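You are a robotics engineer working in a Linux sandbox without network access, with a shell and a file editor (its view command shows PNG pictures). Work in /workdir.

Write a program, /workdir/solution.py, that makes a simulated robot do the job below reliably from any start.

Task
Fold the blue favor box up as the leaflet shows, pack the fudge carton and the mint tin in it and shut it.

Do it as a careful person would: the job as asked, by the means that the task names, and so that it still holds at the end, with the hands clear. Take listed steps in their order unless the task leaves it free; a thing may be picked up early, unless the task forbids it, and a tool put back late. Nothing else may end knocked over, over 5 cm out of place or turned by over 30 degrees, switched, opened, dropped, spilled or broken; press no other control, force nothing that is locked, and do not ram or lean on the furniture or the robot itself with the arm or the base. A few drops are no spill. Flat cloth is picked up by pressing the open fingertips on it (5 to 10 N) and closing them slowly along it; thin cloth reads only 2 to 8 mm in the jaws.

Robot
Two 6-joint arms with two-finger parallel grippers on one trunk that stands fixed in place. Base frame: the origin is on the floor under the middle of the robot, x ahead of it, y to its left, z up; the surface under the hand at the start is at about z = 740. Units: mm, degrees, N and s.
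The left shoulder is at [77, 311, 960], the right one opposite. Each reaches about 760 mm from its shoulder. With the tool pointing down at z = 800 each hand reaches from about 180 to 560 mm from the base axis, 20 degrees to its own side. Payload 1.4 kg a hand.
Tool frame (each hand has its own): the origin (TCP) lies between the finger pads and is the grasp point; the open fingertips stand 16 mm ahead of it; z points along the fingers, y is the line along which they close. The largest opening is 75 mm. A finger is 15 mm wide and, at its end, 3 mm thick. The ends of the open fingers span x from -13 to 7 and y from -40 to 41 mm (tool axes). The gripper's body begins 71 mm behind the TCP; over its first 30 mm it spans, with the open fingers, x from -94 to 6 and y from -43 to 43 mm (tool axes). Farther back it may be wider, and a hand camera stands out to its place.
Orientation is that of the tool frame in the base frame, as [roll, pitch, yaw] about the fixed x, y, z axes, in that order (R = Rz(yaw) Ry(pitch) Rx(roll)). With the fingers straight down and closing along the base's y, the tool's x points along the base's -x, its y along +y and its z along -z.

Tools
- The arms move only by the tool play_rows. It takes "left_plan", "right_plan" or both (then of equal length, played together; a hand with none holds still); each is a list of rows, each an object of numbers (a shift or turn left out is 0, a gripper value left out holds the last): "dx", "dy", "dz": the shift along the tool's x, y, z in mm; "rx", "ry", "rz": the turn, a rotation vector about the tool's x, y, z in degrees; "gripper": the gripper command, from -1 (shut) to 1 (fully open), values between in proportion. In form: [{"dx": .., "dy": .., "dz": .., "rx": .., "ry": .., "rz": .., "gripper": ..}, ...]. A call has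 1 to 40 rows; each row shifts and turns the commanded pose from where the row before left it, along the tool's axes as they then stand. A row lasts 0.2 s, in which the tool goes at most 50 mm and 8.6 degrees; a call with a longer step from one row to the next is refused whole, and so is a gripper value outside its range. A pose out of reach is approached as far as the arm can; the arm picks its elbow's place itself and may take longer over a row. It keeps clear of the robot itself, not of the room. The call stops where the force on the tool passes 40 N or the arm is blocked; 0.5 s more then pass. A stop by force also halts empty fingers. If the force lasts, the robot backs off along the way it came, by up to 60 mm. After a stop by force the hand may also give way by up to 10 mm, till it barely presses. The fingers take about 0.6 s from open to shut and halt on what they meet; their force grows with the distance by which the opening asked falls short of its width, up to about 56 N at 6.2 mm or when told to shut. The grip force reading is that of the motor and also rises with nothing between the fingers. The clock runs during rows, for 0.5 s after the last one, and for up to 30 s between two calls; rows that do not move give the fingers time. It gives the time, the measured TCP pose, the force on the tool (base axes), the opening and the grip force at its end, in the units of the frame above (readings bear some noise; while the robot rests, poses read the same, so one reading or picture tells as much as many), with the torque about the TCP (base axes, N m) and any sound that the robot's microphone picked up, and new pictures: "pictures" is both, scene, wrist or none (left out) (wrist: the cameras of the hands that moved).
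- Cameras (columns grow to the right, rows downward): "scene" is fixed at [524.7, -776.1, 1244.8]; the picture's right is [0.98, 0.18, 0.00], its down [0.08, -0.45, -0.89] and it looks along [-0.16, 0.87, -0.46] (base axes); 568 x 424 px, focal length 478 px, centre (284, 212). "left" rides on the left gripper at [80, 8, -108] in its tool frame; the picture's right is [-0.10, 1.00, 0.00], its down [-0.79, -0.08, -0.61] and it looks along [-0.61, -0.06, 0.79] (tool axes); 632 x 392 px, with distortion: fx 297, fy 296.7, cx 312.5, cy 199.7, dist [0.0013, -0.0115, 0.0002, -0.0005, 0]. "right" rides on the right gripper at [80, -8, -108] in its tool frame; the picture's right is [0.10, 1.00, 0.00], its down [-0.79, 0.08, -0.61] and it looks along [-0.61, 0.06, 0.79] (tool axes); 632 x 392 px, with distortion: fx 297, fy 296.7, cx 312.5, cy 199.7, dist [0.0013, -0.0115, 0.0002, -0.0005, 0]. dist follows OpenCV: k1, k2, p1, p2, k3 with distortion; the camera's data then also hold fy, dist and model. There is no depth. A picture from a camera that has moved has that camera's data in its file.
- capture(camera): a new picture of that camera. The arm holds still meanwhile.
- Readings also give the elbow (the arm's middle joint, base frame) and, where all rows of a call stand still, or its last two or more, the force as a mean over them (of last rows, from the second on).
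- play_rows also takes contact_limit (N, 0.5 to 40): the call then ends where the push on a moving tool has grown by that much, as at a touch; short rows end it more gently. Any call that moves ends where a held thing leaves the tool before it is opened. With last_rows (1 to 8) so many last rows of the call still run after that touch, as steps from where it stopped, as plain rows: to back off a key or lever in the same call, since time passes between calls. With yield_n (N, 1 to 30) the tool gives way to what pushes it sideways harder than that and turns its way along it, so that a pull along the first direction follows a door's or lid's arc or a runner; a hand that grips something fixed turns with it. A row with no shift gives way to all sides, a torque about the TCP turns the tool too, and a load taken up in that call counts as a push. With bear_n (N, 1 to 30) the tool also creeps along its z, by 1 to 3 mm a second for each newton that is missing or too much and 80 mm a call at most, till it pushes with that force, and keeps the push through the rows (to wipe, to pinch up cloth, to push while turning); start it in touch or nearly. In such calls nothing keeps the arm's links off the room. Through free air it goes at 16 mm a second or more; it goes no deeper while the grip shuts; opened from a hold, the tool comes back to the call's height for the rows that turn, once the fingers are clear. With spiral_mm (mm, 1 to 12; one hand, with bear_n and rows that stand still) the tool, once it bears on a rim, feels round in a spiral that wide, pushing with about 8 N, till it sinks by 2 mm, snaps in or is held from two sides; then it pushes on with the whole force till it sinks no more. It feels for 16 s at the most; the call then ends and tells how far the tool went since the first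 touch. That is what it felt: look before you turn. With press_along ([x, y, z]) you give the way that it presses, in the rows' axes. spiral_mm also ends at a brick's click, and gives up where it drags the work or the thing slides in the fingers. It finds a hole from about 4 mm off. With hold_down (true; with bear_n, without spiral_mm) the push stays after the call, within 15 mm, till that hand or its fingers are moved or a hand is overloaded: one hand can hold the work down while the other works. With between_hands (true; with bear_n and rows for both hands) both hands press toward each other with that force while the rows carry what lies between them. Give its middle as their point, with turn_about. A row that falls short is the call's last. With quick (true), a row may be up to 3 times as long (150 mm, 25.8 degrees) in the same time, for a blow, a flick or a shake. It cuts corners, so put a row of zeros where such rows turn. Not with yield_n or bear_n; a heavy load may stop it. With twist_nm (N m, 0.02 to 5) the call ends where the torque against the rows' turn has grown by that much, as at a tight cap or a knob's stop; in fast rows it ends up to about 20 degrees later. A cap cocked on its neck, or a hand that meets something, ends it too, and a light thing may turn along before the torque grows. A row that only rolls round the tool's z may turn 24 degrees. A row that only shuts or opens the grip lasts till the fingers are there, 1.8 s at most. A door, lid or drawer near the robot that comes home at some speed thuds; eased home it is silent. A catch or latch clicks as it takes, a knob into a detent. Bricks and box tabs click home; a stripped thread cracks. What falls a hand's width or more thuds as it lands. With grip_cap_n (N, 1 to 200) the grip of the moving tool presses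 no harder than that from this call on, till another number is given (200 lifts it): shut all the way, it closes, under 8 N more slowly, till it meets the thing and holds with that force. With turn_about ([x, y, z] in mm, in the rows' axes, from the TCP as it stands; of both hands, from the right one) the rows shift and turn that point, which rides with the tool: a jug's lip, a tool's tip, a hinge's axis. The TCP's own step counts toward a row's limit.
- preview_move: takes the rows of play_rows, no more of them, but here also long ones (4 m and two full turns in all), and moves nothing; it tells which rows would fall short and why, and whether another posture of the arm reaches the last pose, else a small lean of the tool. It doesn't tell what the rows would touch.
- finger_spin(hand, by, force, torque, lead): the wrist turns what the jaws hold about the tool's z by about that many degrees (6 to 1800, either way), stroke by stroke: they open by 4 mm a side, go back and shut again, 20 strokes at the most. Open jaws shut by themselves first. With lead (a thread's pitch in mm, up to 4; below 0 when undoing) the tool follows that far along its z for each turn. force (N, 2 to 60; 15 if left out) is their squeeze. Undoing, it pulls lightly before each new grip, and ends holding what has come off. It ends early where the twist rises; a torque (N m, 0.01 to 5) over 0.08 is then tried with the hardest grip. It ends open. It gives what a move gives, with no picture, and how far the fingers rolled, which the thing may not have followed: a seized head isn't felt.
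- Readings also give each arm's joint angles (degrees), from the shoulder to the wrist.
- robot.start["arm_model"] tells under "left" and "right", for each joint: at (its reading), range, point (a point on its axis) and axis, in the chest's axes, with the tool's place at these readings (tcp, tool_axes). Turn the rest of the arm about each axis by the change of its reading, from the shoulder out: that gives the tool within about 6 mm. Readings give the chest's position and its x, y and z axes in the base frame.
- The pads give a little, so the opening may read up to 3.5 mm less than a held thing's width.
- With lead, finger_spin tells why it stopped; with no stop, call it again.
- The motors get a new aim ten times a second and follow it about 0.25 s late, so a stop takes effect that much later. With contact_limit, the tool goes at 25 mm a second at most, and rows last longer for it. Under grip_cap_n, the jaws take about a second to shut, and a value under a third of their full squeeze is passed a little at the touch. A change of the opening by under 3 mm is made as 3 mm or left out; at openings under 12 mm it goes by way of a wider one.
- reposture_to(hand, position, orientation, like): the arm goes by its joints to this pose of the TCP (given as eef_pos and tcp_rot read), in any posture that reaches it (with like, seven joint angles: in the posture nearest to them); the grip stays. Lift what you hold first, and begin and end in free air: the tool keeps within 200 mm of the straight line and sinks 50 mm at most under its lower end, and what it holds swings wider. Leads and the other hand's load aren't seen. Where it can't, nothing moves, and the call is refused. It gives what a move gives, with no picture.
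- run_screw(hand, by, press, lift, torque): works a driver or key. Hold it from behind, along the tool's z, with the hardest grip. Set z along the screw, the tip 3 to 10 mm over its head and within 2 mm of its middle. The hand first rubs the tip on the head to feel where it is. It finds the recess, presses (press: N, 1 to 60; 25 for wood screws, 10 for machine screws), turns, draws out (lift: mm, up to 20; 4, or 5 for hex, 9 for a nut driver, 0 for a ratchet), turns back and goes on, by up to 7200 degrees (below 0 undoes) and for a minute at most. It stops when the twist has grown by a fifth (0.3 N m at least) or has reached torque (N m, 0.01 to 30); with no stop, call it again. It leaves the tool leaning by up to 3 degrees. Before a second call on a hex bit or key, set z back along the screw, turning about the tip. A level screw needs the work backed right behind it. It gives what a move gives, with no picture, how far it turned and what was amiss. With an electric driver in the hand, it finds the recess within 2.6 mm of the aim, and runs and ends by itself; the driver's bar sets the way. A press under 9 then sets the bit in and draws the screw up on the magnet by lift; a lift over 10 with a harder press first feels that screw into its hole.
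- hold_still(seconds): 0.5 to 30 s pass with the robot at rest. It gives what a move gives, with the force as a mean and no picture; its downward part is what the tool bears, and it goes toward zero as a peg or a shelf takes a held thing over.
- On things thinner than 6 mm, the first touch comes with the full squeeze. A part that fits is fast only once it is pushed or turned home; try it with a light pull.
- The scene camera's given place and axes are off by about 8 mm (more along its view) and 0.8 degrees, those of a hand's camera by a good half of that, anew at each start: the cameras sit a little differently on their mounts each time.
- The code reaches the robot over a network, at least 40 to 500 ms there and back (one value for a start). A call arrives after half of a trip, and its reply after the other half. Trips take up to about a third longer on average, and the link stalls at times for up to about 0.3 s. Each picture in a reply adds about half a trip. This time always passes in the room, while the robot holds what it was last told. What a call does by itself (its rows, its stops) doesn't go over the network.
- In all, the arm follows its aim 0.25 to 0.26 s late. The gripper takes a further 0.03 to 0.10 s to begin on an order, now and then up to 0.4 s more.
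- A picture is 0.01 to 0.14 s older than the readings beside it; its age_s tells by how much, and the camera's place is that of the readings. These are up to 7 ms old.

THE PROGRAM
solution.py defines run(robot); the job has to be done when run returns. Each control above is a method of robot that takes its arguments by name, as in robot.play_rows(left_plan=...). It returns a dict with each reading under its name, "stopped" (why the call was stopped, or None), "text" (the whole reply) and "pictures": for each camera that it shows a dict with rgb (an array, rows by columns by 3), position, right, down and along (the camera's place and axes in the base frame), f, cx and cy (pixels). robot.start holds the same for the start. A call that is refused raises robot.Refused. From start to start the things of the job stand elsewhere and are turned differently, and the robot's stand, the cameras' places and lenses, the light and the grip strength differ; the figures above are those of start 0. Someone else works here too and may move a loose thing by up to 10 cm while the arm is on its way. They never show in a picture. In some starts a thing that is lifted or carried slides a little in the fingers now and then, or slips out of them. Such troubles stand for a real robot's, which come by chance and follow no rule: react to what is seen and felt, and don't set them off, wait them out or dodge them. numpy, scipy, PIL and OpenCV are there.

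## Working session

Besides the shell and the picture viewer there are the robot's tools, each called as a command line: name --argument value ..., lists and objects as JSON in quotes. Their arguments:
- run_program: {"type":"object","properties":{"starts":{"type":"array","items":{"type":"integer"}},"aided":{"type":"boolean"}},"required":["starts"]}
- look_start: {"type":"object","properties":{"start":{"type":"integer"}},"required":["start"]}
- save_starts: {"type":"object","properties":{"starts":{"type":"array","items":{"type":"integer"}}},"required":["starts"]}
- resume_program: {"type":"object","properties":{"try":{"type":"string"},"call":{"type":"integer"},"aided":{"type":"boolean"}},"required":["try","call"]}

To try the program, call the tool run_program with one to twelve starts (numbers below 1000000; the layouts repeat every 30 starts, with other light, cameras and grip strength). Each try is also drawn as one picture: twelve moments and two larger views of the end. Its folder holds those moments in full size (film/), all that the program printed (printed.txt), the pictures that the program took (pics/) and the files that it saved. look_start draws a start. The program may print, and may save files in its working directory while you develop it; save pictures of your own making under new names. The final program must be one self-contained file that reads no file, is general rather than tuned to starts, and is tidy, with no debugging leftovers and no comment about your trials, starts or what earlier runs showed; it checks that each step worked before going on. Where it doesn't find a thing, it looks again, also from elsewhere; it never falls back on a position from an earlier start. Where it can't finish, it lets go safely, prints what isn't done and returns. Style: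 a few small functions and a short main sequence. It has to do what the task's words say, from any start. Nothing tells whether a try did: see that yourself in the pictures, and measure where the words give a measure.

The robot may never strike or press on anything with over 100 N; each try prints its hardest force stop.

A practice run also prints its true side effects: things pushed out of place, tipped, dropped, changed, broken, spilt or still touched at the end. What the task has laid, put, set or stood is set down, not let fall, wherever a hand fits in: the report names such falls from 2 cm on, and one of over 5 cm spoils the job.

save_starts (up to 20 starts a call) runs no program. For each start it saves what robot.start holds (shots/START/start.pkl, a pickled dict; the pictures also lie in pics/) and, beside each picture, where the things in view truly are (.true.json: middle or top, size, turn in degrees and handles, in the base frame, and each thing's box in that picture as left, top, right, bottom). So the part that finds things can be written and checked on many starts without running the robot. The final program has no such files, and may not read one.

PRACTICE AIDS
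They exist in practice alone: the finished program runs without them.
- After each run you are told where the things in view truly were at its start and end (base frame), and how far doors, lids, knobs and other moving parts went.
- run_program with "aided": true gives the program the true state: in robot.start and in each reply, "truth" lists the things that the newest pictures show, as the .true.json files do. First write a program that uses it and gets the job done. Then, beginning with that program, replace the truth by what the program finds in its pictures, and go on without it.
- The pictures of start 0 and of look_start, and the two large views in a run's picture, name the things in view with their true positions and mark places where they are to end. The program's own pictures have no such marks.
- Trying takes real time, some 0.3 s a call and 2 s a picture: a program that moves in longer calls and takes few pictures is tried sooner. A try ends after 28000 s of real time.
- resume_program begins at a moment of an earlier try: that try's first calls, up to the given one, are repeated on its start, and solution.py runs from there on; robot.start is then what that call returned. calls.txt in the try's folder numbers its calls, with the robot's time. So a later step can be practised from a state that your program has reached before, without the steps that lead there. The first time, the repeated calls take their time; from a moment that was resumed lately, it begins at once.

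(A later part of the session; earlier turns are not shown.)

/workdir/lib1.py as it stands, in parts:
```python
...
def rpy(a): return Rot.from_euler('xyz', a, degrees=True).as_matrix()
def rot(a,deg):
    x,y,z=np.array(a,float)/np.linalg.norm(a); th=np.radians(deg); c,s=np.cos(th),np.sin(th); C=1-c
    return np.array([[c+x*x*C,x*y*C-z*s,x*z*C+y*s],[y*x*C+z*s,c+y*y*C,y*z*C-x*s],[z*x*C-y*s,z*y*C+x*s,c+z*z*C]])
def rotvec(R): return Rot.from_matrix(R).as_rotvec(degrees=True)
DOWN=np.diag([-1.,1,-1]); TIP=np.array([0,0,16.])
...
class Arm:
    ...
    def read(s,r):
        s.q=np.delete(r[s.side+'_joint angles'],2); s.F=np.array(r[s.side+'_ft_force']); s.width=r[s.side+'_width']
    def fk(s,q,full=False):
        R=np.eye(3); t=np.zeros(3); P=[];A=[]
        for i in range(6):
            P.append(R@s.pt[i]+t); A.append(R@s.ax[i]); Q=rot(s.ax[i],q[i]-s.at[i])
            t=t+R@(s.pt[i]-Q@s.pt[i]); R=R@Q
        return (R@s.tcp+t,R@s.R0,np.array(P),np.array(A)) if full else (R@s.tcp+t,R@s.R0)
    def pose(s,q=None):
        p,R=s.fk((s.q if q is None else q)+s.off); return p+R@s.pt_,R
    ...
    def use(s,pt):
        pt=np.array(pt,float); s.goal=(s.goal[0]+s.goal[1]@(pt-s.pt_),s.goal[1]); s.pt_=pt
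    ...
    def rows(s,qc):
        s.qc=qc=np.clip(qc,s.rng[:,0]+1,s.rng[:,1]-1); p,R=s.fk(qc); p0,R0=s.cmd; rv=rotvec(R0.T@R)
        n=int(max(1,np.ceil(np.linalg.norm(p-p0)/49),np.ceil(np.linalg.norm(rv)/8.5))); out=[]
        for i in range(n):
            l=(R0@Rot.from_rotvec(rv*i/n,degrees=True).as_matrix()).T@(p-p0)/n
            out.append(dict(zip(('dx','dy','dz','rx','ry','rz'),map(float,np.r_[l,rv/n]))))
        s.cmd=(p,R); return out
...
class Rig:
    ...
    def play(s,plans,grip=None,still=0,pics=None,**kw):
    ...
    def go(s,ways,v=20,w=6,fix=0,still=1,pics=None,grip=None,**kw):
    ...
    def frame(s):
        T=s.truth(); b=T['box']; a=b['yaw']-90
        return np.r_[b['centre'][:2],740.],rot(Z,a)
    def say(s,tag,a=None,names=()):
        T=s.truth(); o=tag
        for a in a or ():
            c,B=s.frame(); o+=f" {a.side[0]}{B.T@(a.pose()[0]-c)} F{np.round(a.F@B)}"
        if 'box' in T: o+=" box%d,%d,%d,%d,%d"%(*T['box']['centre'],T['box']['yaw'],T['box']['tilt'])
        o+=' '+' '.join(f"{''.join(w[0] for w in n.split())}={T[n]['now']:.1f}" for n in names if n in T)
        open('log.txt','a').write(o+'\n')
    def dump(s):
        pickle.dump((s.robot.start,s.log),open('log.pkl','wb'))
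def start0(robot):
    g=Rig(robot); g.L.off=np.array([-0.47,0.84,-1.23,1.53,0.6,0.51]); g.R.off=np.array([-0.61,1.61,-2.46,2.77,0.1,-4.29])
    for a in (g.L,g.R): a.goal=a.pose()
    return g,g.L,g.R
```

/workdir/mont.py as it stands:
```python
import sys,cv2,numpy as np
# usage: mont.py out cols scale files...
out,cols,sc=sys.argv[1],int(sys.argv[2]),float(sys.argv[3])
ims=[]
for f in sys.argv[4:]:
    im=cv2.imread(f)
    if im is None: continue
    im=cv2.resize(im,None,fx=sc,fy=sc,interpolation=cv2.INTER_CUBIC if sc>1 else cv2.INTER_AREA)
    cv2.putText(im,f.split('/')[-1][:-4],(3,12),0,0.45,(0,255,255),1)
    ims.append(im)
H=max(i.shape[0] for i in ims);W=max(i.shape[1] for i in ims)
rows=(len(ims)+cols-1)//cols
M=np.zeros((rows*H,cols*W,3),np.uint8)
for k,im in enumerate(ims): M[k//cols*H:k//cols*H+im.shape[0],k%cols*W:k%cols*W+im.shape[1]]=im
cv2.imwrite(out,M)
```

run_program --starts '[0]' --aided true

```text
start 0: the program ran to its end; ended at 77 s after 34 calls; force stops 0; side effects: fv box is still touched; fv box right side is still touched; fv box left side is still touched; picture: runs/016_start0/film.png
truly, at the start (base frame, mm): blue favor box middle [403.0, -22.0, 741.0], turned 106.0 degrees; fudge carton middle [449.0, 230.0, 749.0], turned -125.0 degrees; blue favor box inside top [401.0, -22.0, 743.0], turned 106.0 degrees; mint tin middle [407.0, -253.0, 749.0], turned -165.0 degrees; blue favor box left lid wing middle [264.0, -165.0, 741.0], turned to 0.0 degrees (shut 90.0, open 0.0); blue favor box left back ear middle [349.0, -153.0, 741.0], turned to 0.0 degrees (shut 90.0, open 0.0); blue favor box lid middle [240.0, -67.0, 741.0], turned to -0.0 degrees (shut 90.0, open 0.0); blue favor box back wall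 middle [319.0, -45.0, 741.0], turned to -0.0 degrees (shut 90.0, open 0.0); blue favor box left side middle [433.0, -130.0, 741.0], turned to -0.0 degrees (shut 90.0, open 0.0); blue favor box lid flap middle [165.0, -88.0, 741.0], turned to -0.0 degrees (shut 90.0, open 0.0); blue favor box right lid wing middle [210.0, 29.0, 741.0], turned to 0.0 degrees (shut 90.0, open 0.0); blue favor box left front ear middle [517.0, -106.0, 741.0], turned to -0.0 degrees (shut 90.0, open 0.0); blue favor box right back ear middle [289.0, 63.0, 741.0], turned to 0.0 degrees (shut 90.0, open 0.0); blue favor box front wall middle [487.0, 1.0, 741.0], turned to -0.0 degrees (shut 90.0, open 0.0); blue favor box right side middle [373.0, 86.0, 741.0], turned to -0.0 degrees (shut 90.0, open 0.0); blue favor box wall top middle [515.0, 9.0, 741.0], turned to -0.0 degrees (shut 90.0, open 0.0)
truly, at the end (base frame, mm): blue favor box middle [402.0, -13.0, 741.0], turned 108.0 degrees; fudge carton middle [449.0, 230.0, 749.0], turned -125.0 degrees; blue favor box inside top [401.0, -13.0, 743.0], turned 108.0 degrees; mint tin middle [407.0, -253.0, 749.0], turned -165.0 degrees; blue favor box left side middle [436.0, -120.0, 743.0], turned to 4.0 degrees (shut 90.0, open 0.0); blue favor box right side middle [368.0, 94.0, 745.0], turned to 7.1 degrees (shut 90.0, open 0.0); blue favor box right back ear middle [285.0, 67.0, 745.0], turned to 0.0 degrees (shut 90.0, open 0.0); blue favor box left back ear middle [354.0, -146.0, 743.0], turned to 0.0 degrees (shut 90.0, open 0.0); blue favor box left front ear middle [520.0, -93.0, 743.0], turned to 0.0 degrees (shut 90.0, open 0.0); blue favor box right front ear middle [451.0, 120.0, 745.0], turned to 0.0 degrees (shut 90.0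, open 0.0); blue favor box back wall middle [319.0, -40.0, 741.0], turned to 0.0 degrees (shut 90.0, open 0.0); blue favor box front wall middle [485.0, 14.0, 742.0], turned to 0.0 degrees (shut 90.0, open 0.0); blue favor box right lid wing middle [208.0, 30.0, 742.0], turned to 0.0 degrees (shut 90.0, open 0.0); blue favor box wall top middle [513.0, 23.0, 742.0], turned to -0.0 degrees (shut 90.0, open 0.0); blue favor box left lid wing middle [269.0, -161.0, 742.0], turned to 0.0 degrees (shut 90.0, open 0.0); blue favor box inner wall middle [540.0, 31.0, 742.0], turned to -0.0 degrees (shut 90.0, open 0.0)
truly, parts that move: blue favor box left lid wing turns from 90 (shut) to 0 (open) degrees: 0 at the start, 0 to 0 on the way, 0 at the end; blue favor box left back ear turns from 90 (shut) to 0 (open) degrees: 0 at the start, 0 to 0 on the way, 0 at the end; blue favor box lid turns from 90 (shut) to 0 (open) degrees: -0 at the start, -0 to -0 on the way, 0 at the end; blue favor box back wall turns from 90 (shut) to 0 (open) degrees: -0 at the start, -0 to -0 on the way, 0 at the end; blue favor box left side turns from 90 (shut) to 0 (open) degrees: -0 at the start, -0 to 4 on the way, 4 at the end; blue favor box lid flap turns from 90 (shut) to 0 (open) degrees: -0 at the start, -0 to -0 on the way, -0 at the end; blue favor box right lid wing turns from 90 (shut) to 0 (open) degrees: 0 at the start, 0 to 0 on the way, 0 at the end; blue favor box left front ear turns from 90 (shut) to 0 (open) degrees: -0 at the start, -0 to -0 on the way, 0 at the end
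```

```bash
cd /workdir && cat $(ls -d runs/* | tail -1)/log.txt | cut -c1-420
```

```text
slow
time: 14.0
left_eef_pos: [358.7, 72.9, 762.3]
left_tcp_rot: [-171.0, -5.2, -175.6]
left_ft_force: [-8.3, 16.3, 3.8]
left_wrist_torque: [0.34, -0.06, 0.17]
left_width: 63.3
left_gripper_force: 7.5
left_joint angles: [29.0, 44.4, 0.0, 96.6, 38.3, 79.6, 33.8]
left_elbow: [239.0, 201.0, 1149.1]
right_eef_pos: [422.6, -110.4, 759.7]
right_tcp_rot: [171.5, -2.9, -157.6]
right_ft_force: [-1.4, -15.7, 3.2]
right_wrist_torque: [-0.4, -0.22, -0.15]
right_width: 63.1
right_gripper_force: 6.6
right_joint angles: [23.9, 55.6, 0.0, 74.9, 52.1, 81.4, 1.5]
right_elbow: [277.0, -203.2, 1109.0]
left joints allo
calls
3 23/4 20/4 [-2.7  6.4  3.2] [-6.4 -3.6  3.8]
4 29/6 24/5 [-2.1  6.5  4.5] [-7.6 -5.3  4.5]
5 35/7 28/6 [-2.4  8.4  5.7] [-3.3 -5.6  4.4]
6 41/8 32/7 [-2.2  9.3  5.1] [-8.5 -5.7  4. ]
7 47/10 37/8 [-3.6 11.1  3.8] [-5.7 -7.2  3.2]
8 53/11 41/9 [-3.9 13.1  4.6] [-6.2 -8.9  4.1]
9 60/13 46/10 [-3.7 13.7  4.1] [-5.  -8.8  3.7]
10 66/14 51/11 [-1.3 11.4  4.7] [-8.  -9.   3.7]
11 73/16 55/12 [-5.2 15.5  3.1] [ -3.2 -10.3   3.8]
12 79/17 60/13 [-3.7 16.4  4. ] [ -6.1 -11.6   4.4]
13 85/19 65/14 [-2.4 15.7  4.8] [ -4.8 -11.8   3.7]
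14 92/20 69/15 [-3.7 18.1  3.9] [ -2.1 -12.8   4.6]
15 98/21 74/16 [-3.3 17.   4.7] [ -6.5 -13.7   4.3]
16 104/23 79/17 [-2.4 18.5  4.9] [ -5.2 -14.7   3.4]
17 110/24 83/18 [-2.4 19.1  5.8] [ -3.7 -16.4   4.8]
18 117/26 88/19 [-4.  21.7  4.3] [ -7.8 -17.    3. ]
fast
75/16 58/12 [-7.1 16.5  3.4] [ -7.6 -12.5   3.1]
None 75/16 58/12
75/16 58/12
bear
time: 69.7
left_eef_pos: [354.1, 76.6, 759.9]
left_tcp_rot: [-177.2, -9.1, -172.9]
left_ft_force: [-8.7, 12.8, 6.0]
left_mean force: [-6.83, 9.62, 5.05]
left_wrist_torque: [-0.18, -0.08, 0.1]
left_width: 62.4
left_gripper_force: 2.6
left_joint angles: [29.7, 48.4, 0.0, 90.3, 46.9, 82.3, 36.7]
left_elbow: [248.9, 191.9, 1134.9]
right_eef_pos: [424.4, -104.3, 756.1]
right_tcp_rot: [177.8, -3.3, -156.4]
right_ft_force: [-5.1, -13.6, 2.4]
right_mean force: [-5.35, -10.29, 3.0]
right_wrist_torque: [0
b l[ -6.9 132.9   1.6] F[-4. 15.  6.] r[   1.2 -131.3   -2.7] F[ -9. -11.   2.] box402,-13,741,108,0 
time: 73.4
left_eef_pos: [354.7, 75.2, 761.3]
left_tcp_rot: [-179.8, -10.4, -172.4]
left_ft_force: [-7.6, 14.8, 6.1]
left_mean force: [-7.88, 14.26, 6.81]
left_wrist_torque: [-0.22, -0.09, 0.1]
left_width: 62.3
left_gripper_force: 1.4
left_joint angles: [30.3, 50.7, 0.0, 86.1, 51.4, 83.5, 37.4]
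left_elbow: [253.9, 187.1, 1127.0]
right_eef_pos: [423.9, -102.7, 756.9]
right_tcp_rot: [179.7, -3.5, -156.5]
right_ft_force: [-2.4, -14.9, 2.5]
right_mean force: [-4.63, -14.82, 3.38]
right_wrist_torque:
b l[ -7.3 132.6   3.9] F[-3. 16.  6.] r[   1.  -129.9   -1. ] F[ -7. -13.   2.] box402,-13,741,108,0 
time: 77.0
left_eef_pos: [354.7, 74.5, 761.5]
left_tcp_rot: [179.0, -10.9, -172.2]
left_ft_force: [-8.3, 15.9, 8.4]
left_mean force: [-8.38, 15.55, 7.44]
left_wrist_torque: [-0.17, -0.09, 0.17]
left_width: 62.3
left_gripper_force: 1.6
left_joint angles: [30.6, 51.6, 0.0, 84.3, 53.3, 84.0, 37.8]
left_elbow: [255.0, 184.9, 1124.0]
right_eef_pos: [423.6, -101.7, 757.5]
right_tcp_rot: [-179.2, -3.5, -156.6]
right_ft_force: [-4.2, -17.6, 3.6]
right_mean force: [-3.85, -16.53, 3.71]
right_wrist_torque
b l[ -7.5 132.    5.5] F[-3. 18.  8.] r[   1.3 -129.3    0.5] F[ -9. -15.   4.] box402,-13,741,108,0 
```

```bash
cd /workdir && cat > body.py <<'EOF'
def run(robot):
    g,L,R=start0(robot)
    def W_(t): open('log.txt','a').write(t+'\n')
    c,B=g.frame(); W=lambda u,v,z:c+B@[u,v,z]
    L.use([0,0,16])
    for steps in ([5]*7,[8]*5,[12]*3,[18]*2,[35],[15,0,15],[10,10,10,-10,-10,10,10],[15,15,-15,15,-15,15],[3]*8+[-20,20,-20,20]):
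        g.go({L:[(W(0,0,25),DOWN)]},v=40,w=8,grip={L:0})
        g.go({L:[(W(0,0,3),DOWN,-2*Z)]},v=8,still=3)
        z0=g.last['left_eef_pos'][2]
        p,Rr=L.cmd; L.cmd=(p+Rr@[0,0,sum(steps)],Rr)
        g.play({L:[{'dz':float(d)} for d in steps]},still=3); W_(f"{steps} moved {g.last['left_eef_pos'][2]-z0:.1f} F {L.F}")
    for steps in ([3]*5,[5]*3,[8]*2,[8,-8,8,-8]):
        g.go({L:[(W(0,0,25),DOWN)]},v=40,w=8,grip={L:75})
        g.go({L:[(W(0,0,3),DOWN,-2*Z),(W(0,0,3),DOWN,-12*Z)]},v=8,still=3)
        r0=rpy(g.last['left_tcp_rot'])
        p,Rr=L.cmd; L.cmd=(p,Rr@rot(Z,sum(steps)))
        g.play({L:[{'rz':float(d)} for d in steps]},still=3); W_(f"rz {steps} moved {rotvec(r0.T@rpy(g.last['left_tcp_rot']))} F {L.F}"); g.say('')
    g.go({L:[(W(0,0,25),DOWN)]},v=40,w=8,grip={L:75})
    for n in (3,8):
        c,B=g.frame()
        g.go({L:[(W(0,0,25),DOWN),(W(0,0,3),DOWN,-n*Z)]},v=8,still=3); g.say('drag',[L])
        g.go({L:[(W(0,20*(n-5),3),DOWN,-n*Z)]},v=8,still=3); g.say('dragged',[L])
        g.go({L:[(W(0,20*(n-5),25),DOWN)]},v=8)
    g.dump()
EOF
cat lib1.py body.py > solution.py
```

```text
(no output)
```

run_program --starts '[0]' --aided true

```text
start 0: the program ran to its end; ended at 90 s after 46 calls; force stops 0; side effects: none; picture: runs/017_start0/film.png
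truly, at the start (base frame, mm): blue favor box middle [403.0, -22.0, 741.0], turned 106.0 degrees; fudge carton middle [449.0, 230.0, 749.0], turned -125.0 degrees; blue favor box inside top [401.0, -22.0, 743.0], turned 106.0 degrees; mint tin middle [407.0, -253.0, 749.0], turned -165.0 degrees; blue favor box left lid wing middle [264.0, -165.0, 741.0], turned to 0.0 degrees (shut 90.0, open 0.0); blue favor box left back ear middle [349.0, -153.0, 741.0], turned to 0.0 degrees (shut 90.0, open 0.0); blue favor box lid middle [240.0, -67.0, 741.0], turned to -0.0 degrees (shut 90.0, open 0.0); blue favor box back wall middle [319.0, -45.0, 741.0], turned to -0.0 degrees (shut 90.0, open 0.0); blue favor box left side middle [433.0, -130.0, 741.0], turned to -0.0 degrees (shut 90.0, open 0.0); blue favor box lid flap middle [165.0, -88.0, 741.0], turned to -0.0 degrees (shut 90.0, open 0.0); blue favor box right lid wing middle [210.0, 29.0, 741.0], turned to 0.0 degrees (shut 90.0, open 0.0); blue favor box left front ear middle [517.0, -106.0, 741.0], turned to -0.0 degrees (shut 90.0, open 0.0); blue favor box right back ear middle [289.0, 63.0, 741.0], turned to 0.0 degrees (shut 90.0, open 0.0); blue favor box front wall middle [487.0, 1.0, 741.0], turned to -0.0 degrees (shut 90.0, open 0.0); blue favor box right side middle [373.0, 86.0, 741.0], turned to -0.0 degrees (shut 90.0, open 0.0); blue favor box wall top middle [515.0, 9.0, 741.0], turned to -0.0 degrees (shut 90.0, open 0.0)
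truly, at the end (base frame, mm): blue favor box middle [405.0, -23.0, 741.0], turned 105.0 degrees; fudge carton middle [449.0, 230.0, 749.0], turned -125.0 degrees; blue favor box inside top [404.0, -24.0, 743.0], turned 105.0 degrees; mint tin middle [407.0, -253.0, 749.0], turned -165.0 degrees; blue favor box back wall middle [321.0, -46.0, 742.0], turned to 0.0 degrees (shut 90.0, open 0.0); blue favor box right side middle [376.0, 85.0, 742.0], turned to 0.1 degrees (shut 90.0, open 0.0); blue favor box front wall middle [490.0, 0.0, 742.0], turned to 0.0 degrees (shut 90.0, open 0.0); blue favor box right back ear middle [292.0, 62.0, 742.0], turned to 0.1 degrees (shut 90.0, open 0.0); blue favor box wall top middle [518.0, 7.0, 742.0], turned to 0.0 degrees (shut 90.0, open 0.0); blue favor box right front ear middle [460.0, 108.0, 742.0], turned to 0.1 degrees (shut 90.0, open 0.0); blue favor box left side middle [435.0, -131.0, 742.0], turned to 0.2 degrees (shut 90.0, open 0.0); blue favor box inner wall middle [545.0, 15.0, 742.0], turned to 0.0 degrees (shut 90.0, open 0.0); blue favor box left back ear middle [351.0, -154.0, 742.0], turned to 0.1 degrees (shut 90.0, open 0.0); blue favor box lid middle [242.0, -68.0, 742.0], turned to -0.0 degrees (shut 90.0, open 0.0); blue favor box left front ear middle [519.0, -108.0, 742.0], turned to 0.0 degrees (shut 90.0, open 0.0); blue favor box right lid wing middle [213.0, 29.0, 742.0], turned to 0.1 degrees (shut 90.0, open 0.0)
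truly, parts that move: blue favor box left lid wing turns from 90 (shut) to 0 (open) degrees: 0 at the start, 0 to 0.1 on the way, 0.1 at the end; blue favor box left back ear turns from 90 (shut) to 0 (open) degrees: 0 at the start, 0 to 0.1 on the way, 0.1 at the end; blue favor box lid turns from 90 (shut) to 0 (open) degrees: -0 at the start, -0.1 to -0 on the way, -0 at the end; blue favor box back wall turns from 90 (shut) to 0 (open) degrees: -0 at the start, -0 to 0.1 on the way, 0 at the end; blue favor box left side turns from 90 (shut) to 0 (open) degrees: -0 at the start, -0 to 0.2 on the way, 0.2 at the end; blue favor box lid flap turns from 90 (shut) to 0 (open) degrees: -0 at the start, -0 to -0 on the way, -0 at the end; blue favor box right lid wing turns from 90 (shut) to 0 (open) degrees: 0 at the start, 0 to 0.1 on the way, 0.1 at the end; blue favor box left front ear turns from 90 (shut) to 0 (open) degrees: -0 at the start, -0 to -0 on the way, 0 at the end
```

```bash
cd /workdir && cat $(ls -d runs/* | tail -1)/log.txt | cut -c1-420
```

```text
[5, 5, 5, 5, 5, 5, 5] moved -2.4 F [-7.5  6.9 18.6]
[8, 8, 8, 8, 8] moved -2.4 F [-3.7  5.  18.5]
[12, 12, 12] moved -2.6 F [-5.8  7.5 18.5]
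[18, 18] moved -2.4 F [-6.3  8.4 19. ]
[35] moved -2.0 F [ 3.8 -1.5 20. ]
[15, 0, 15] moved -1.9 F [-4.7  6.4 14.9]
[10, 10, 10, -10, -10, 10, 10] moved -1.8 F [-3.8  4.9 16.5]
[15, 15, -15, 15, -15, 15] moved -1.7 F [ 2.4  1.  15.3]
[3, 3, 3, 3, 3, 3, 3, 3, -20, 20, -20, 20] moved -1.3 F [-4.5  5.1 14.2]
rz [3, 3, 3, 3, 3] moved [ 0.8 -0.4  9.8] F [-1.8  2.3 15. ]
 box404,-40,741,105,0 
rz [5, 5, 5] moved [ 0.7 -0.4 10.6] F [-1.8  3.1 16.3]
 box404,-40,741,105,0 
rz [8, 8] moved [ 0.   0.3 11.2] F [-5.5  4.2 14.9]
 box405,-41,741,104,0 
rz [8, -8, 8, -8] moved [0.1 0.  1. ] F [-2.8  1.3 16.1]
 box405,-41,741,104,0 
drag l[-5.4  2.2  3. ] F[1. 2. 9.] box405,-41,741,104,0 
IK left [414.7 -79.8 743. ] 110 [44.1 81.9 18.7 76.8 89.4 43.3]
dragged l[-6.6 -7.6  6.1] F[ 6. -6.  2.] box409,-59,741,103,0 
IK left [414.7 -79.8 765. ] 17 [44.  95.  14.  84.  89.4 43.3]
drag l[-3.9  0.6  4.2] F[ 3. -7.  7.] box408,-58,741,103,0 
dragged l[-3.9  4.4  5.7] F[  3. -10.   6.] box406,-25,741,105,0 
```

```bash
cd /workdir
python3 - <<'EOF'
s=open('lib1.py').read()
s=s.replace("n=int(max(1,np.ceil(np.linalg.norm(p-p0)/49),np.ceil(np.linalg.norm(rv)/8.5))); out=[]",
"lag=max(np.linalg.norm(x-s.fk(s.qd)[0]) for x in (p,p0)); mm,deg=(49,8.5) if lag<35 else (5,2)\n        n=int(max(1,np.ceil(np.linalg.norm(p-p0)/mm),np.ceil(np.linalg.norm(rv)/deg))); out=[]")
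open('lib1.py','w').write(s)
EOF
cp runs/015_start0/solution.py /tmp/s.py; python3 - <<'EOF'
s=open('/tmp/s.py').read(); open('/workdir/body.py','w').write(s[s.index('def run(robot)'):])
EOF
cat lib1.py body.py > solution.py
```

```text
(no output)
```

run_program --starts '[0]' --aided true

```text
start 0: the program ran to its end; ended at 36 s after 15 calls; force stops 0; side effects: none; picture: runs/018_start0/film.png
truly, at the start (base frame, mm): blue favor box middle [403.0, -22.0, 741.0], turned 106.0 degrees; fudge carton middle [449.0, 230.0, 749.0], turned -125.0 degrees; blue favor box inside top [401.0, -22.0, 743.0], turned 106.0 degrees; mint tin middle [407.0, -253.0, 749.0], turned -165.0 degrees; blue favor box left lid wing middle [264.0, -165.0, 741.0], turned to 0.0 degrees (shut 90.0, open 0.0); blue favor box left back ear middle [349.0, -153.0, 741.0], turned to 0.0 degrees (shut 90.0, open 0.0); blue favor box lid middle [240.0, -67.0, 741.0], turned to -0.0 degrees (shut 90.0, open 0.0); blue favor box back wall middle [319.0, -45.0, 741.0], turned to -0.0 degrees (shut 90.0, open 0.0); blue favor box left side middle [433.0, -130.0, 741.0], turned to -0.0 degrees (shut 90.0, open 0.0); blue favor box lid flap middle [165.0, -88.0, 741.0], turned to -0.0 degrees (shut 90.0, open 0.0); blue favor box right lid wing middle [210.0, 29.0, 741.0], turned to 0.0 degrees (shut 90.0, open 0.0); blue favor box left front ear middle [517.0, -106.0, 741.0], turned to -0.0 degrees (shut 90.0, open 0.0); blue favor box right back ear middle [289.0, 63.0, 741.0], turned to 0.0 degrees (shut 90.0, open 0.0); blue favor box front wall middle [487.0, 1.0, 741.0], turned to -0.0 degrees (shut 90.0, open 0.0); blue favor box right side middle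 [373.0, 86.0, 741.0], turned to -0.0 degrees (shut 90.0, open 0.0); blue favor box wall top middle [515.0, 9.0, 741.0], turned to -0.0 degrees (shut 90.0, open 0.0)
truly, at the end (base frame, mm): blue favor box middle [403.0, -17.0, 741.0], turned 107.0 degrees; fudge carton middle [449.0, 230.0, 749.0], turned -125.0 degrees; blue favor box inside top [402.0, -17.0, 743.0], turned 107.0 degrees; mint tin middle [407.0, -253.0, 749.0], turned -165.0 degrees; blue favor box left side middle [435.0, -124.0, 742.0], turned to 0.7 degrees (shut 90.0, open 0.0); blue favor box right side middle [371.0, 91.0, 742.0], turned to 0.2 degrees (shut 90.0, open 0.0); blue favor box right back ear middle [288.0, 66.0, 742.0], turned to 0.0 degrees (shut 90.0, open 0.0); blue favor box left back ear middle [352.0, -149.0, 742.0], turned to 0.0 degrees (shut 90.0, open 0.0); blue favor box left front ear middle [519.0, -99.0, 742.0], turned to 0.0 degrees (shut 90.0, open 0.0); blue favor box right front ear middle [455.0, 116.0, 742.0], turned to 0.0 degrees (shut 90.0, open 0.0); blue favor box back wall middle [320.0, -41.0, 742.0], turned to 0.0 degrees (shut 90.0, open 0.0); blue favor box right lid wing middle [210.0, 31.0, 742.0], turned to 0.0 degrees (shut 90.0, open 0.0); blue favor box front wall middle [487.0, 8.0, 742.0], turned to 0.0 degrees (shut 90.0, open 0.0); blue favor box left lid wing middle [267.0, -162.0, 742.0], turned to 0.0 degrees (shut 90.0, open 0.0); blue favor box wall top middle [515.0, 16.0, 742.0], turned to 0.0 degrees (shut 90.0, open 0.0); blue favor box inner wall middle [542.0, 25.0, 742.0], turned to -0.0 degrees (shut 90.0, open 0.0)
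truly, parts that move: blue favor box left lid wing turns from 90 (shut) to 0 (open) degrees: 0 at the start, 0 to 0 on the way, 0 at the end; blue favor box left back ear turns from 90 (shut) to 0 (open) degrees: 0 at the start, 0 to 0 on the way, 0 at the end; blue favor box lid turns from 90 (shut) to 0 (open) degrees: -0 at the start, -0 to -0 on the way, -0 at the end; blue favor box back wall turns from 90 (shut) to 0 (open) degrees: -0 at the start, -0 to -0 on the way, 0 at the end; blue favor box left side turns from 90 (shut) to 0 (open) degrees: -0 at the start, -0 to 6.3 on the way, 0.7 at the end; blue favor box lid flap turns from 90 (shut) to 0 (open) degrees: -0 at the start, -0 to -0 on the way, -0 at the end; blue favor box right lid wing turns from 90 (shut) to 0 (open) degrees: 0 at the start, 0 to 0 on the way, 0 at the end; blue favor box left front ear turns from 90 (shut) to 0 (open) degrees: -0 at the start, -0 to -0 on the way, 0 at the end
```

```bash
cd /workdir && cat $(ls -d runs/* | tail -1)/log.txt | cut -c1-420
```

```text
down l[ -3.4 156.1  -0.8] F[ 1. -0.  8.] r[  -0.9 -155.1   -3.7] F[ 2. -0.  5.] box403,-22,741,106,0 rs=-0.0 ls=-0.0
in l[ -2.7 131.6  -0.1] F[-4. 14.  4.] r[  -0.  -133.    -2.9] F[-5. -8.  4.] box401,-15,742,107,0 rs=0.0 ls=-0.0
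STOP stopped in row 7 (left hand): the arm was blocked (hand on something outside); the commanded pose is now the measured one
arc 5 l[ -4.  136.    3.9] F[ 5. -3.  2.] r[   0.5 -135.6   -0.3] F[-1. -0.  1.] box405,-20,741,106,0 rs=4.1 ls=1.9
arc 10 l[ -5.1 133.2   7.2] F[-4. 12.  2.] r[   0.8 -133.7    5.3] F[ 1. -5. -1.] box406,-20,741,106,0 rs=8.1 ls=6.0
STOP stopped in row 1 (left hand): the arm was blocked (hand on something outside); the commanded pose is now the measured one
arc 15 l[ -5.  135.6   7.7] F[1. 2. 0.] r[   0.  -135.9    4.3] F[-0. -1.  0.] box406,-20,741,106,0 rs=8.2 ls=6.3
STOP stopped in row 2 (left hand): the arm was blocked (hand on something outside); the commanded pose is now the measured one
arc 20 l[ -3.  132.7   9.5] F[ 1. -3.  0.] r[   0.8 -138.     4.5] F[-0.  1.  1.] box405,-19,741,106,0 rs=0.2 ls=0.7
arc 30 l[  3.9 114.7  12.5] F[-3.  5.  2.] r[   1.7 -118.9    9.3] F[-0. -0. -2.] box403,-17,741,107,0 rs=0.2 ls=0.7
arc 40 l[  2.8 107.3  13.1] F[ 4. -6. -2.] r[  -2.  -114.2   10. ] F[-0.  1. -4.] box403,-17,741,107,0 rs=0.2 ls=0.7
arc 50 l[  2.7 108.   20.3] F[ 4. -5. -2.] r[  -2.9 -111.5   15.1] F[-1.  2. -3.] box403,-17,741,107,0 rs=0.2 ls=0.7
arc 60 l[  1.8 104.3  24.3] F[-4.  6.  1.] r[  -2.6 -105.4   19.5] F[-1. -0. -2.] box403,-17,741,107,0 rs=0.2 ls=0.7
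pic l[  1.  105.2  23.8] F[-4.  4.  2.] r[  -3.7 -104.1   19.7] F[-1. -1. -2.] box403,-17,741,107,0 rs=0.2 ls=0.7
off l[ -7.2 168.1  64.5] F[ 4. -5. -2.] r[  -3.6 -166.2   60.6] F[-0.  0. -3.] box403,-17,741,107,0 rs=0.2 ls=0.7
5s l[ -7.2 168.1  64.5] F[ 4. -5. -2.] r[  -3.6 -166.2   60.6] F[-0.  0. -3.] box403,-17,741,107,0 rs=0.2 ls=0.7
```

```bash
cd /workdir && python3 - <<'EOF'
import pickle
st,log=pickle.load(open('runs/018_start0/log.pkl','rb'))
t=[e['r']['text'] for e in log if e['r']['stopped']]
print(t[1][:1800])
for e in log[2:7]: print(e['r']['time'],e['r']['left_joint angles'],e['qc'][0].round(1),e['r']['left_width'],e['r']['left_gripper_force'])
EOF
python3 mont.py v/a.png 2 1 runs/018_start0/film/0[2-5]*.png; ls runs/018_start0/film
```

```text
time: 19.1
left_eef_pos: [360.5, 72.1, 763.1]
left_tcp_rot: [177.7, -5.0, -175.1]
left_ft_force: [0.4, 2.4, 0.3]
left_wrist_torque: [-0.22, -0.06, 0.05]
left_width: 62.4
left_gripper_force: 2.5
left_joint angles: [32.5, 49.2, 0.0, 86.7, 49.5, 88.8, 37.3]
left_elbow: [244.9, 182.1, 1131.7]
right_eef_pos: [424.0, -116.2, 759.7]
right_tcp_rot: [-176.9, -1.9, -158.3]
right_ft_force: [0.1, -1.1, 0.1]
right_wrist_torque: [0.19, 0.0, -0.06]
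right_width: 62.4
right_gripper_force: 2.2
right_joint angles: [27.4, 54.8, 0.0, 75.8, 51.6, 92.9, 5.7]
right_elbow: [269.2, -192.0, 1112.1]
left joints allow a turn about the tool's z of: [160.0, -80.0]
right joints allow a turn about the tool's z of: [110.0, -40.0]
chest position: [-0.1, -0.0, 959.9]
chest axes: [[1.0, 0.0, 0.0], [0.0, 1.0, 0.0], [0.0, 0.0, 1.0]]
stops so far: 2
stopped in row 1 (left hand): the arm was blocked (hand on something outside); the commanded pose is now the measured one
14.8 [28.8, 44.4, 0.0, 96.9, 38.8, 80.2, 33.5] [30.6 45.2 94.4 29.2 73.3 35.7] 62.9 4.6
16.8 [31.3, 47.4, 0.0, 90.5, 45.3, 86.2, 35.8] [34.1 49.3 85.  39.3 83.6 39.7] 62.4 2.8
18.3 [32.6, 49.2, 0.0, 86.7, 49.1, 88.5, 37.4] [35.7 51.9 79.5 45.  87.4 41.9] 62.4 2.0
19.1 [32.5, 49.2, 0.0, 86.7, 49.5, 88.8, 37.3] [37.  54.5 74.7 49.7 90.3 43.7] 62.4 2.5
20.0 [32.6, 49.3, 0.0, 86.0, 50.0, 89.0, 37.5] [38.  56.8 70.7 53.4 92.5 45.1] 62.0 0.1
00_0s.png
01_9s.png
02_9s.png
03_15s.png
04_20s.png
05_20s.png
06_26s.png
07_26s.png
08_27s.png
09_36s.png
10_36s.png
11_36s.png
```

View /workdir/runs/018_start0/film.png

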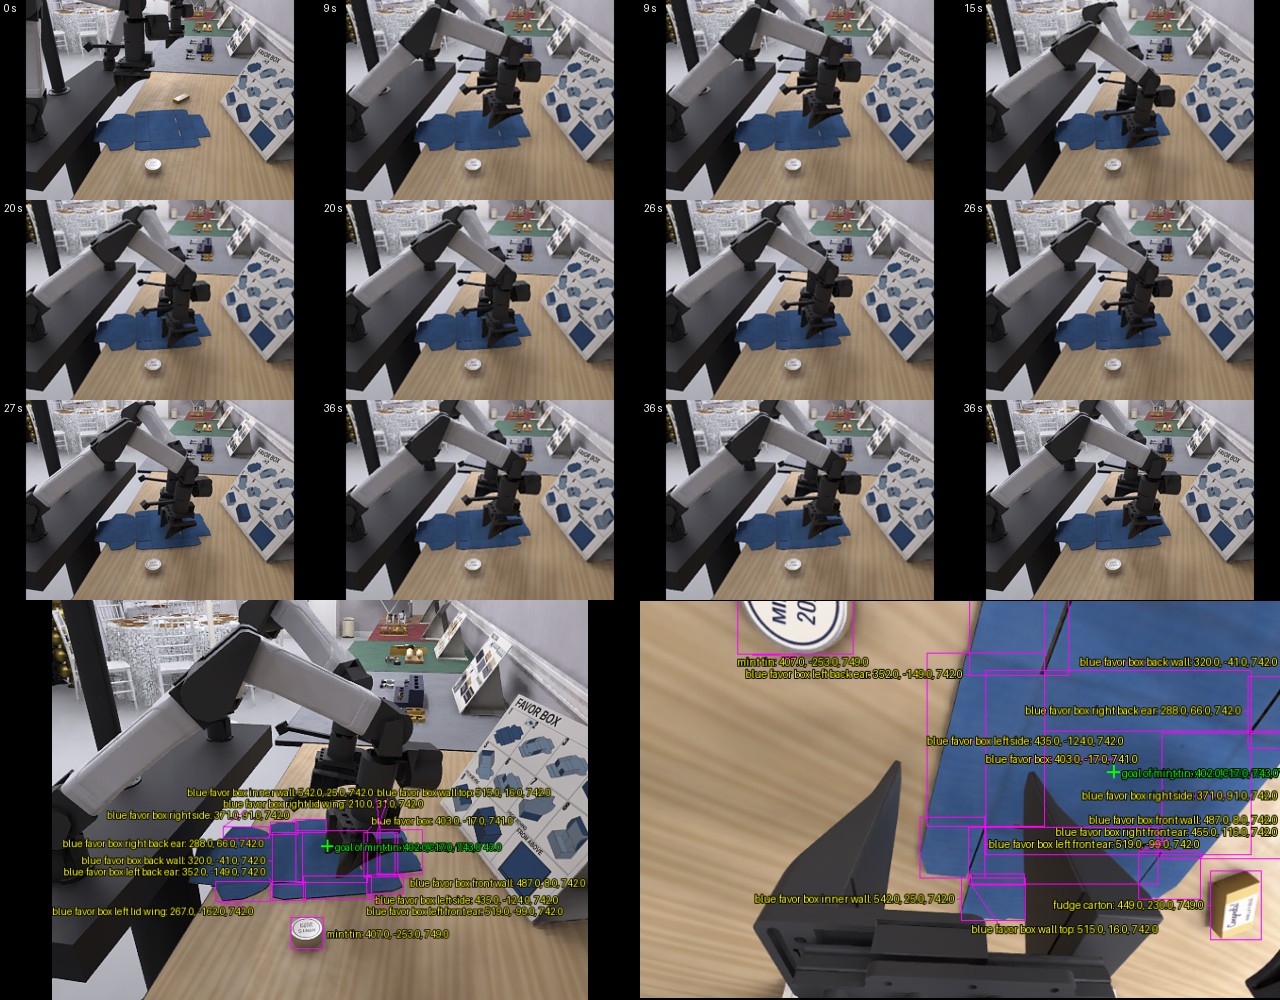

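```bash
cd /workdir && cat > body.py <<'EOF'
def run(robot):
    g,L,R=start0(robot)
    def W_(t): open('log.txt','a').write(t+'\n')
    S={L:1,R:-1}
    for yaw,tilt in ((0,0),(0,30),(0,-10),(90,0),(-90,0)):
        Rf=lambda s:rot(X,-s*tilt)@rot(Z,s*yaw)@DOWN
        g.go({a:[([380,s*190,800],Rf(s))] for a,s in S.items()},v=40,w=8,grip={L:0,R:0})
        P={a.side+'_plan':[dict(zip(('dx','dy','dz'),map(float,a.cmd[1].T@[0,-s*10,0])))]*19 for a,s in S.items()}
        r=robot.preview_move(**P); W_(f'--- {yaw} {tilt} '+str(list(r.keys()))+r['text'][:700])
    Rf=lambda s:DOWN
    g.go({a:[([380,s*190,800],Rf(s))] for a,s in S.items()},v=40,w=8)
    for d in range(150,30,-15):
        g.go({a:[([380,s*d,800],Rf(s))] for a,s in S.items()},v=5,w=8); W_(f"{d} {L.pose()[0]} {R.pose()[0]} {L.F} {R.F} {g.last['text'].splitlines()[-1]}")
        if g.last['stopped']: break
    g.dump()
EOF
cat lib1.py body.py > solution.py
```

```text
(no output)
```

run_program --starts '[0]'

```text
start 0: the program ran to its end; ended at 38 s after 18 calls; force stops 0; side effects: none; picture: runs/019_start0/film.png
truly, at the start (base frame, mm): blue favor box middle [403.0, -22.0, 741.0], turned 106.0 degrees; fudge carton middle [449.0, 230.0, 749.0], turned -125.0 degrees; blue favor box inside top [401.0, -22.0, 743.0], turned 106.0 degrees; mint tin middle [407.0, -253.0, 749.0], turned -165.0 degrees; blue favor box left lid wing middle [264.0, -165.0, 741.0], turned to 0.0 degrees (shut 90.0, open 0.0); blue favor box left back ear middle [349.0, -153.0, 741.0], turned to 0.0 degrees (shut 90.0, open 0.0); blue favor box lid middle [240.0, -67.0, 741.0], turned to -0.0 degrees (shut 90.0, open 0.0); blue favor box back wall middle [319.0, -45.0, 741.0], turned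 to -0.0 degrees (shut 90.0, open 0.0); blue favor box left side middle [433.0, -130.0, 741.0], turned to -0.0 degrees (shut 90.0, open 0.0); blue favor box lid flap middle [165.0, -88.0, 741.0], turned to -0.0 degrees (shut 90.0, open 0.0); blue favor box right lid wing middle [210.0, 29.0, 741.0], turned to 0.0 degrees (shut 90.0, open 0.0); blue favor box left front ear middle [517.0, -106.0, 741.0], turned to -0.0 degrees (shut 90.0, open 0.0); blue favor box right back ear middle [289.0, 63.0, 741.0], turned to 0.0 degrees (shut 90.0, open 0.0); blue favor box front wall middle [487.0, 1.0, 741.0], turned to -0.0 degrees (shut 90.0, open 0.0); blue favor box right side middle [373.0, 86.0, 741.0], turned to -0.0 degrees (shut 90.0, open 0.0); blue favor box wall top middle [515.0, 9.0, 741.0], turned to -0.0 degrees (shut 90.0, open 0.0)
truly, at the end (base frame, mm): blue favor box middle [403.0, -22.0, 741.0], turned 106.0 degrees; fudge carton middle [449.0, 230.0, 749.0], turned -125.0 degrees; blue favor box inside top [401.0, -22.0, 743.0], turned 106.0 degrees; mint tin middle [407.0, -253.0, 749.0], turned -165.0 degrees; blue favor box right side middle [373.0, 86.0, 741.0], turned to -0.0 degrees (shut 90.0, open 0.0); blue favor box left side middle [433.0, -130.0, 741.0], turned to -0.0 degrees (shut 90.0, open 0.0); blue favor box back wall middle [319.0, -45.0, 741.0], turned to -0.0 degrees (shut 90.0, open 0.0); blue favor box left back ear middle [349.0, -153.0, 741.0], turned to 0.0 degrees (shut 90.0, open 0.0); blue favor box right front ear middle [457.0, 109.0, 741.0], turned to -0.0 degrees (shut 90.0, open 0.0); blue favor box right back ear middle [289.0, 63.0, 741.0], turned to 0.0 degrees (shut 90.0, open 0.0); blue favor box front wall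 middle [487.0, 1.0, 741.0], turned to -0.0 degrees (shut 90.0, open 0.0); blue favor box left front ear middle [517.0, -106.0, 741.0], turned to -0.0 degrees (shut 90.0, open 0.0); blue favor box lid middle [240.0, -67.0, 741.0], turned to -0.0 degrees (shut 90.0, open 0.0); blue favor box left lid wing middle [264.0, -165.0, 741.0], turned to 0.0 degrees (shut 90.0, open 0.0); blue favor box wall top middle [515.0, 9.0, 741.0], turned to -0.0 degrees (shut 90.0, open 0.0); blue favor box inner wall middle [542.0, 17.0, 741.0], turned to -0.0 degrees (shut 90.0, open 0.0)
truly, parts that move: blue favor box left lid wing turns from 90 (shut) to 0 (open) degrees: 0 at the start, 0 to 0 on the way, 0 at the end; blue favor box left back ear turns from 90 (shut) to 0 (open) degrees: 0 at the start, 0 to 0 on the way, 0 at the end; blue favor box lid turns from 90 (shut) to 0 (open) degrees: -0 at the start, -0 to -0 on the way, -0 at the end; blue favor box back wall turns from 90 (shut) to 0 (open) degrees: -0 at the start, -0 to -0 on the way, -0 at the end; blue favor box left side turns from 90 (shut) to 0 (open) degrees: -0 at the start, -0 to -0 on the way, -0 at the end; blue favor box lid flap turns from 90 (shut) to 0 (open) degrees: -0 at the start, -0 to -0 on the way, -0 at the end; blue favor box right lid wing turns from 90 (shut) to 0 (open) degrees: 0 at the start, 0 to 0 on the way, 0 at the end; blue favor box left front ear turns from 90 (shut) to 0 (open) degrees: -0 at the start, -0 to -0 on the way, -0 at the end
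```

```bash
cd /workdir && cat $(ls -d runs/* | tail -1)/log.txt | cut -c1-720
```

```text
--- 0 0 ['stopped', 'text', 'every row is in reach', 'pictures']every row is in reach
--- 0 30 ['stopped', 'text', 'every row is in reach', 'pictures']every row is in reach
--- 0 -10 ['stopped', 'text', 'every row is in reach', 'pictures']every row is in reach
--- 90 0 ['stopped', 'text', 'left hand would fall short', 'right hand would fall short', 'pictures']left hand would fall short: row 11, 12, 13, 14, 15, 16, 17, 18, 19 (row 11: joint 6 at its end (1 is at the shoulder); short by 9.0 mm and 0.0 degrees; no clear posture reaches the last pose from here; it does with the tool turned by [-21.0, 21.0, -2.0] degrees about the base axes)
right hand would fall short: row 8, 9, 10, 11, 12, 13, 14, 15, 16, 17, 18, 19 (row 8: joint 6 at its end (1 is at the shoulder); short by 12.0 mm and 0.0 degrees; no clear posture reaches the last pose from here)
--- -90 0 ['stopped', 'text', 'left hand would fall short', 'pictures']left hand would fall short: row 7 (row 7: the arm would meet the other arm; short by 7.0 mm and 0.0 degrees; no clear posture reaches the last pose from here; it does with the tool turned by [-11.0, -10.0, 0.0] degrees about the base axes)
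150 [380.5 148.9 797.9] [ 378.8 -148.8  799.8] [-5.4  2.2  0.7] [-6.3 -3.7  1. ] chest axes: [[1.0, 0.0, 0.0], [0.0, 1.0, 0.0], [0.0, 0.0, 1.0]]
135 [380.1 133.9 798.9] [ 378.4 -133.1  799.3] [-5.4  3.3  0.1] [-6.1 -3.5  0. ] chest axes: [[1.0, 0.0, 0.0], [0.0, 1.0, 0.0], [0.0, 0.0, 1.0]]
120 [379.6 119.3 798.1] [ 378.  -118.2  799.2] [-5.3  3.3  0.7] [-5.8 -4.3  0.3] chest axes: [[1.0, 0.0, 0.0], [0.0, 1.0, 0.0], [0.0, 0.0, 1.0]]
105 [379.5 103.  800. ] [ 378.8 -104.1  800.7] [-5.9  3.6  1. ] [-5.6 -3.9 -0.7] chest axes: [[1.0, 0.0, 0.0], [0.0, 1.0, 0.0], [0.0, 0.0, 1.0]]
90 [380.8  87.2 800.1] [378.3 -87.6 801. ] [-4.6  3.5  0.7] [-6.1 -2.9  0. ] chest axes: [[1.0, 0.0, 0.0], [0.0, 1.0, 0.0], [0.0, 0.0, 1.0]]
STOP stopped in row 4 (left hand): the arm was blocked (arm near the other arm); the commanded pose is now the measured one
75 [383.2  78.5 800.6] [381.8 -79.5 799.6] [ 2.3 -2.4  0. ] [ 1.4  1.6 -0.4] stopped in row 4 (left hand): the arm was blocked (arm near the other arm); the commanded pose is now the measured one
```

```bash
cd /workdir && python3 - <<'EOF'
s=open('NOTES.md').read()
s=s.replace("- 'arm blocked' stop: seems = lag >~45mm AND big commanded step AND tool not moving. Slow ramps (<=6mm/row) to 117mm lag OK. => slew limit when preloaded.","- 'arm blocked' stop = KEEP-CLEAR between arms on commanded poses (vertical hands side by side >=158mm). Big lags (117mm) are OK. preview_move tests it vs other arm's current place.")
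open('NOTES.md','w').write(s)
s=open('lib1.py').read()
s=s.replace("lag=max(np.linalg.norm(x-s.fk(s.qd)[0]) for x in (p,p0)); mm,deg=(49,8.5) if lag<35 else (5,2)\n        n=","mm,deg=49,8.5\n        n=")
open('lib1.py','w').write(s)
EOF
cat > body.py <<'EOF'
def run(robot):
    g,L,R=start0(robot)
    c,B=g.frame(); W=lambda u,v,z:c+B@[u,v,z]
    N=['right side','left side']; S=[L,R]
    RL=B@rot(X,-25)@DOWN; RR=B@rot(Z,10)@rot(X,7)@rot(Y,5)@DOWN
    R.use([-6,-25,16])
    arc=lambda a,r=224.3:W(0,86.5-r*np.cos(np.radians(a)),r*np.sin(np.radians(a)))
    def frc(a,n,t=1.2):
        a=np.radians(a); return B@[0,n*np.cos(a)+t*np.sin(a),t*np.cos(a)-n*np.sin(a)]
    g.go({L:[(W(0,104,100),RL),(W(0,104,25),RL)],R:[(W(0,-155,100),RR),(W(0,-155,25),RR)]},v=40,w=8,grip={L:0,R:50})
    g.go({L:[(W(0,104,4),RL),(W(0,104,4),RL,-14*Z)],R:[(W(0,-155,0),RR,-2*Z)]},v=8); g.say('down',S,N)
    g.go({R:[(arc(0),RR,-2*Z+B@Y*2),(arc(0),RR,-2*Z+B@Y*7)]},v=5); g.say('in',S,N)
    for a in (3,10,20,30,40,50,55):
        g.go({R:[(arc(b),RR,frc(b,7)) for b in ([a] if a<5 else [a-4,a])]},v=10,still=0); g.say(f'arc {a}',S,N)
    for a in (45,35,30,25,20,15):
        g.go({R:[(arc(a),RR,frc(a,5,0))]},v=10,still=0); g.say(f'arc {a}',S,N)
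    g.go({R:[(arc(15,235),RR),(arc(15,260),RR)]},v=10,pics='both'); g.say('off',S,N)
    g.last=robot.hold_still(seconds=3); g.say('3s',S,N)
    g.go({L:[(W(0,104,4),RL),(W(0,115,50),RL)]},v=5,pics='both'); g.say('Loff',S,N)
    g.dump()
EOF
cat lib1.py body.py > solution.py
```

```text
(no output)
```

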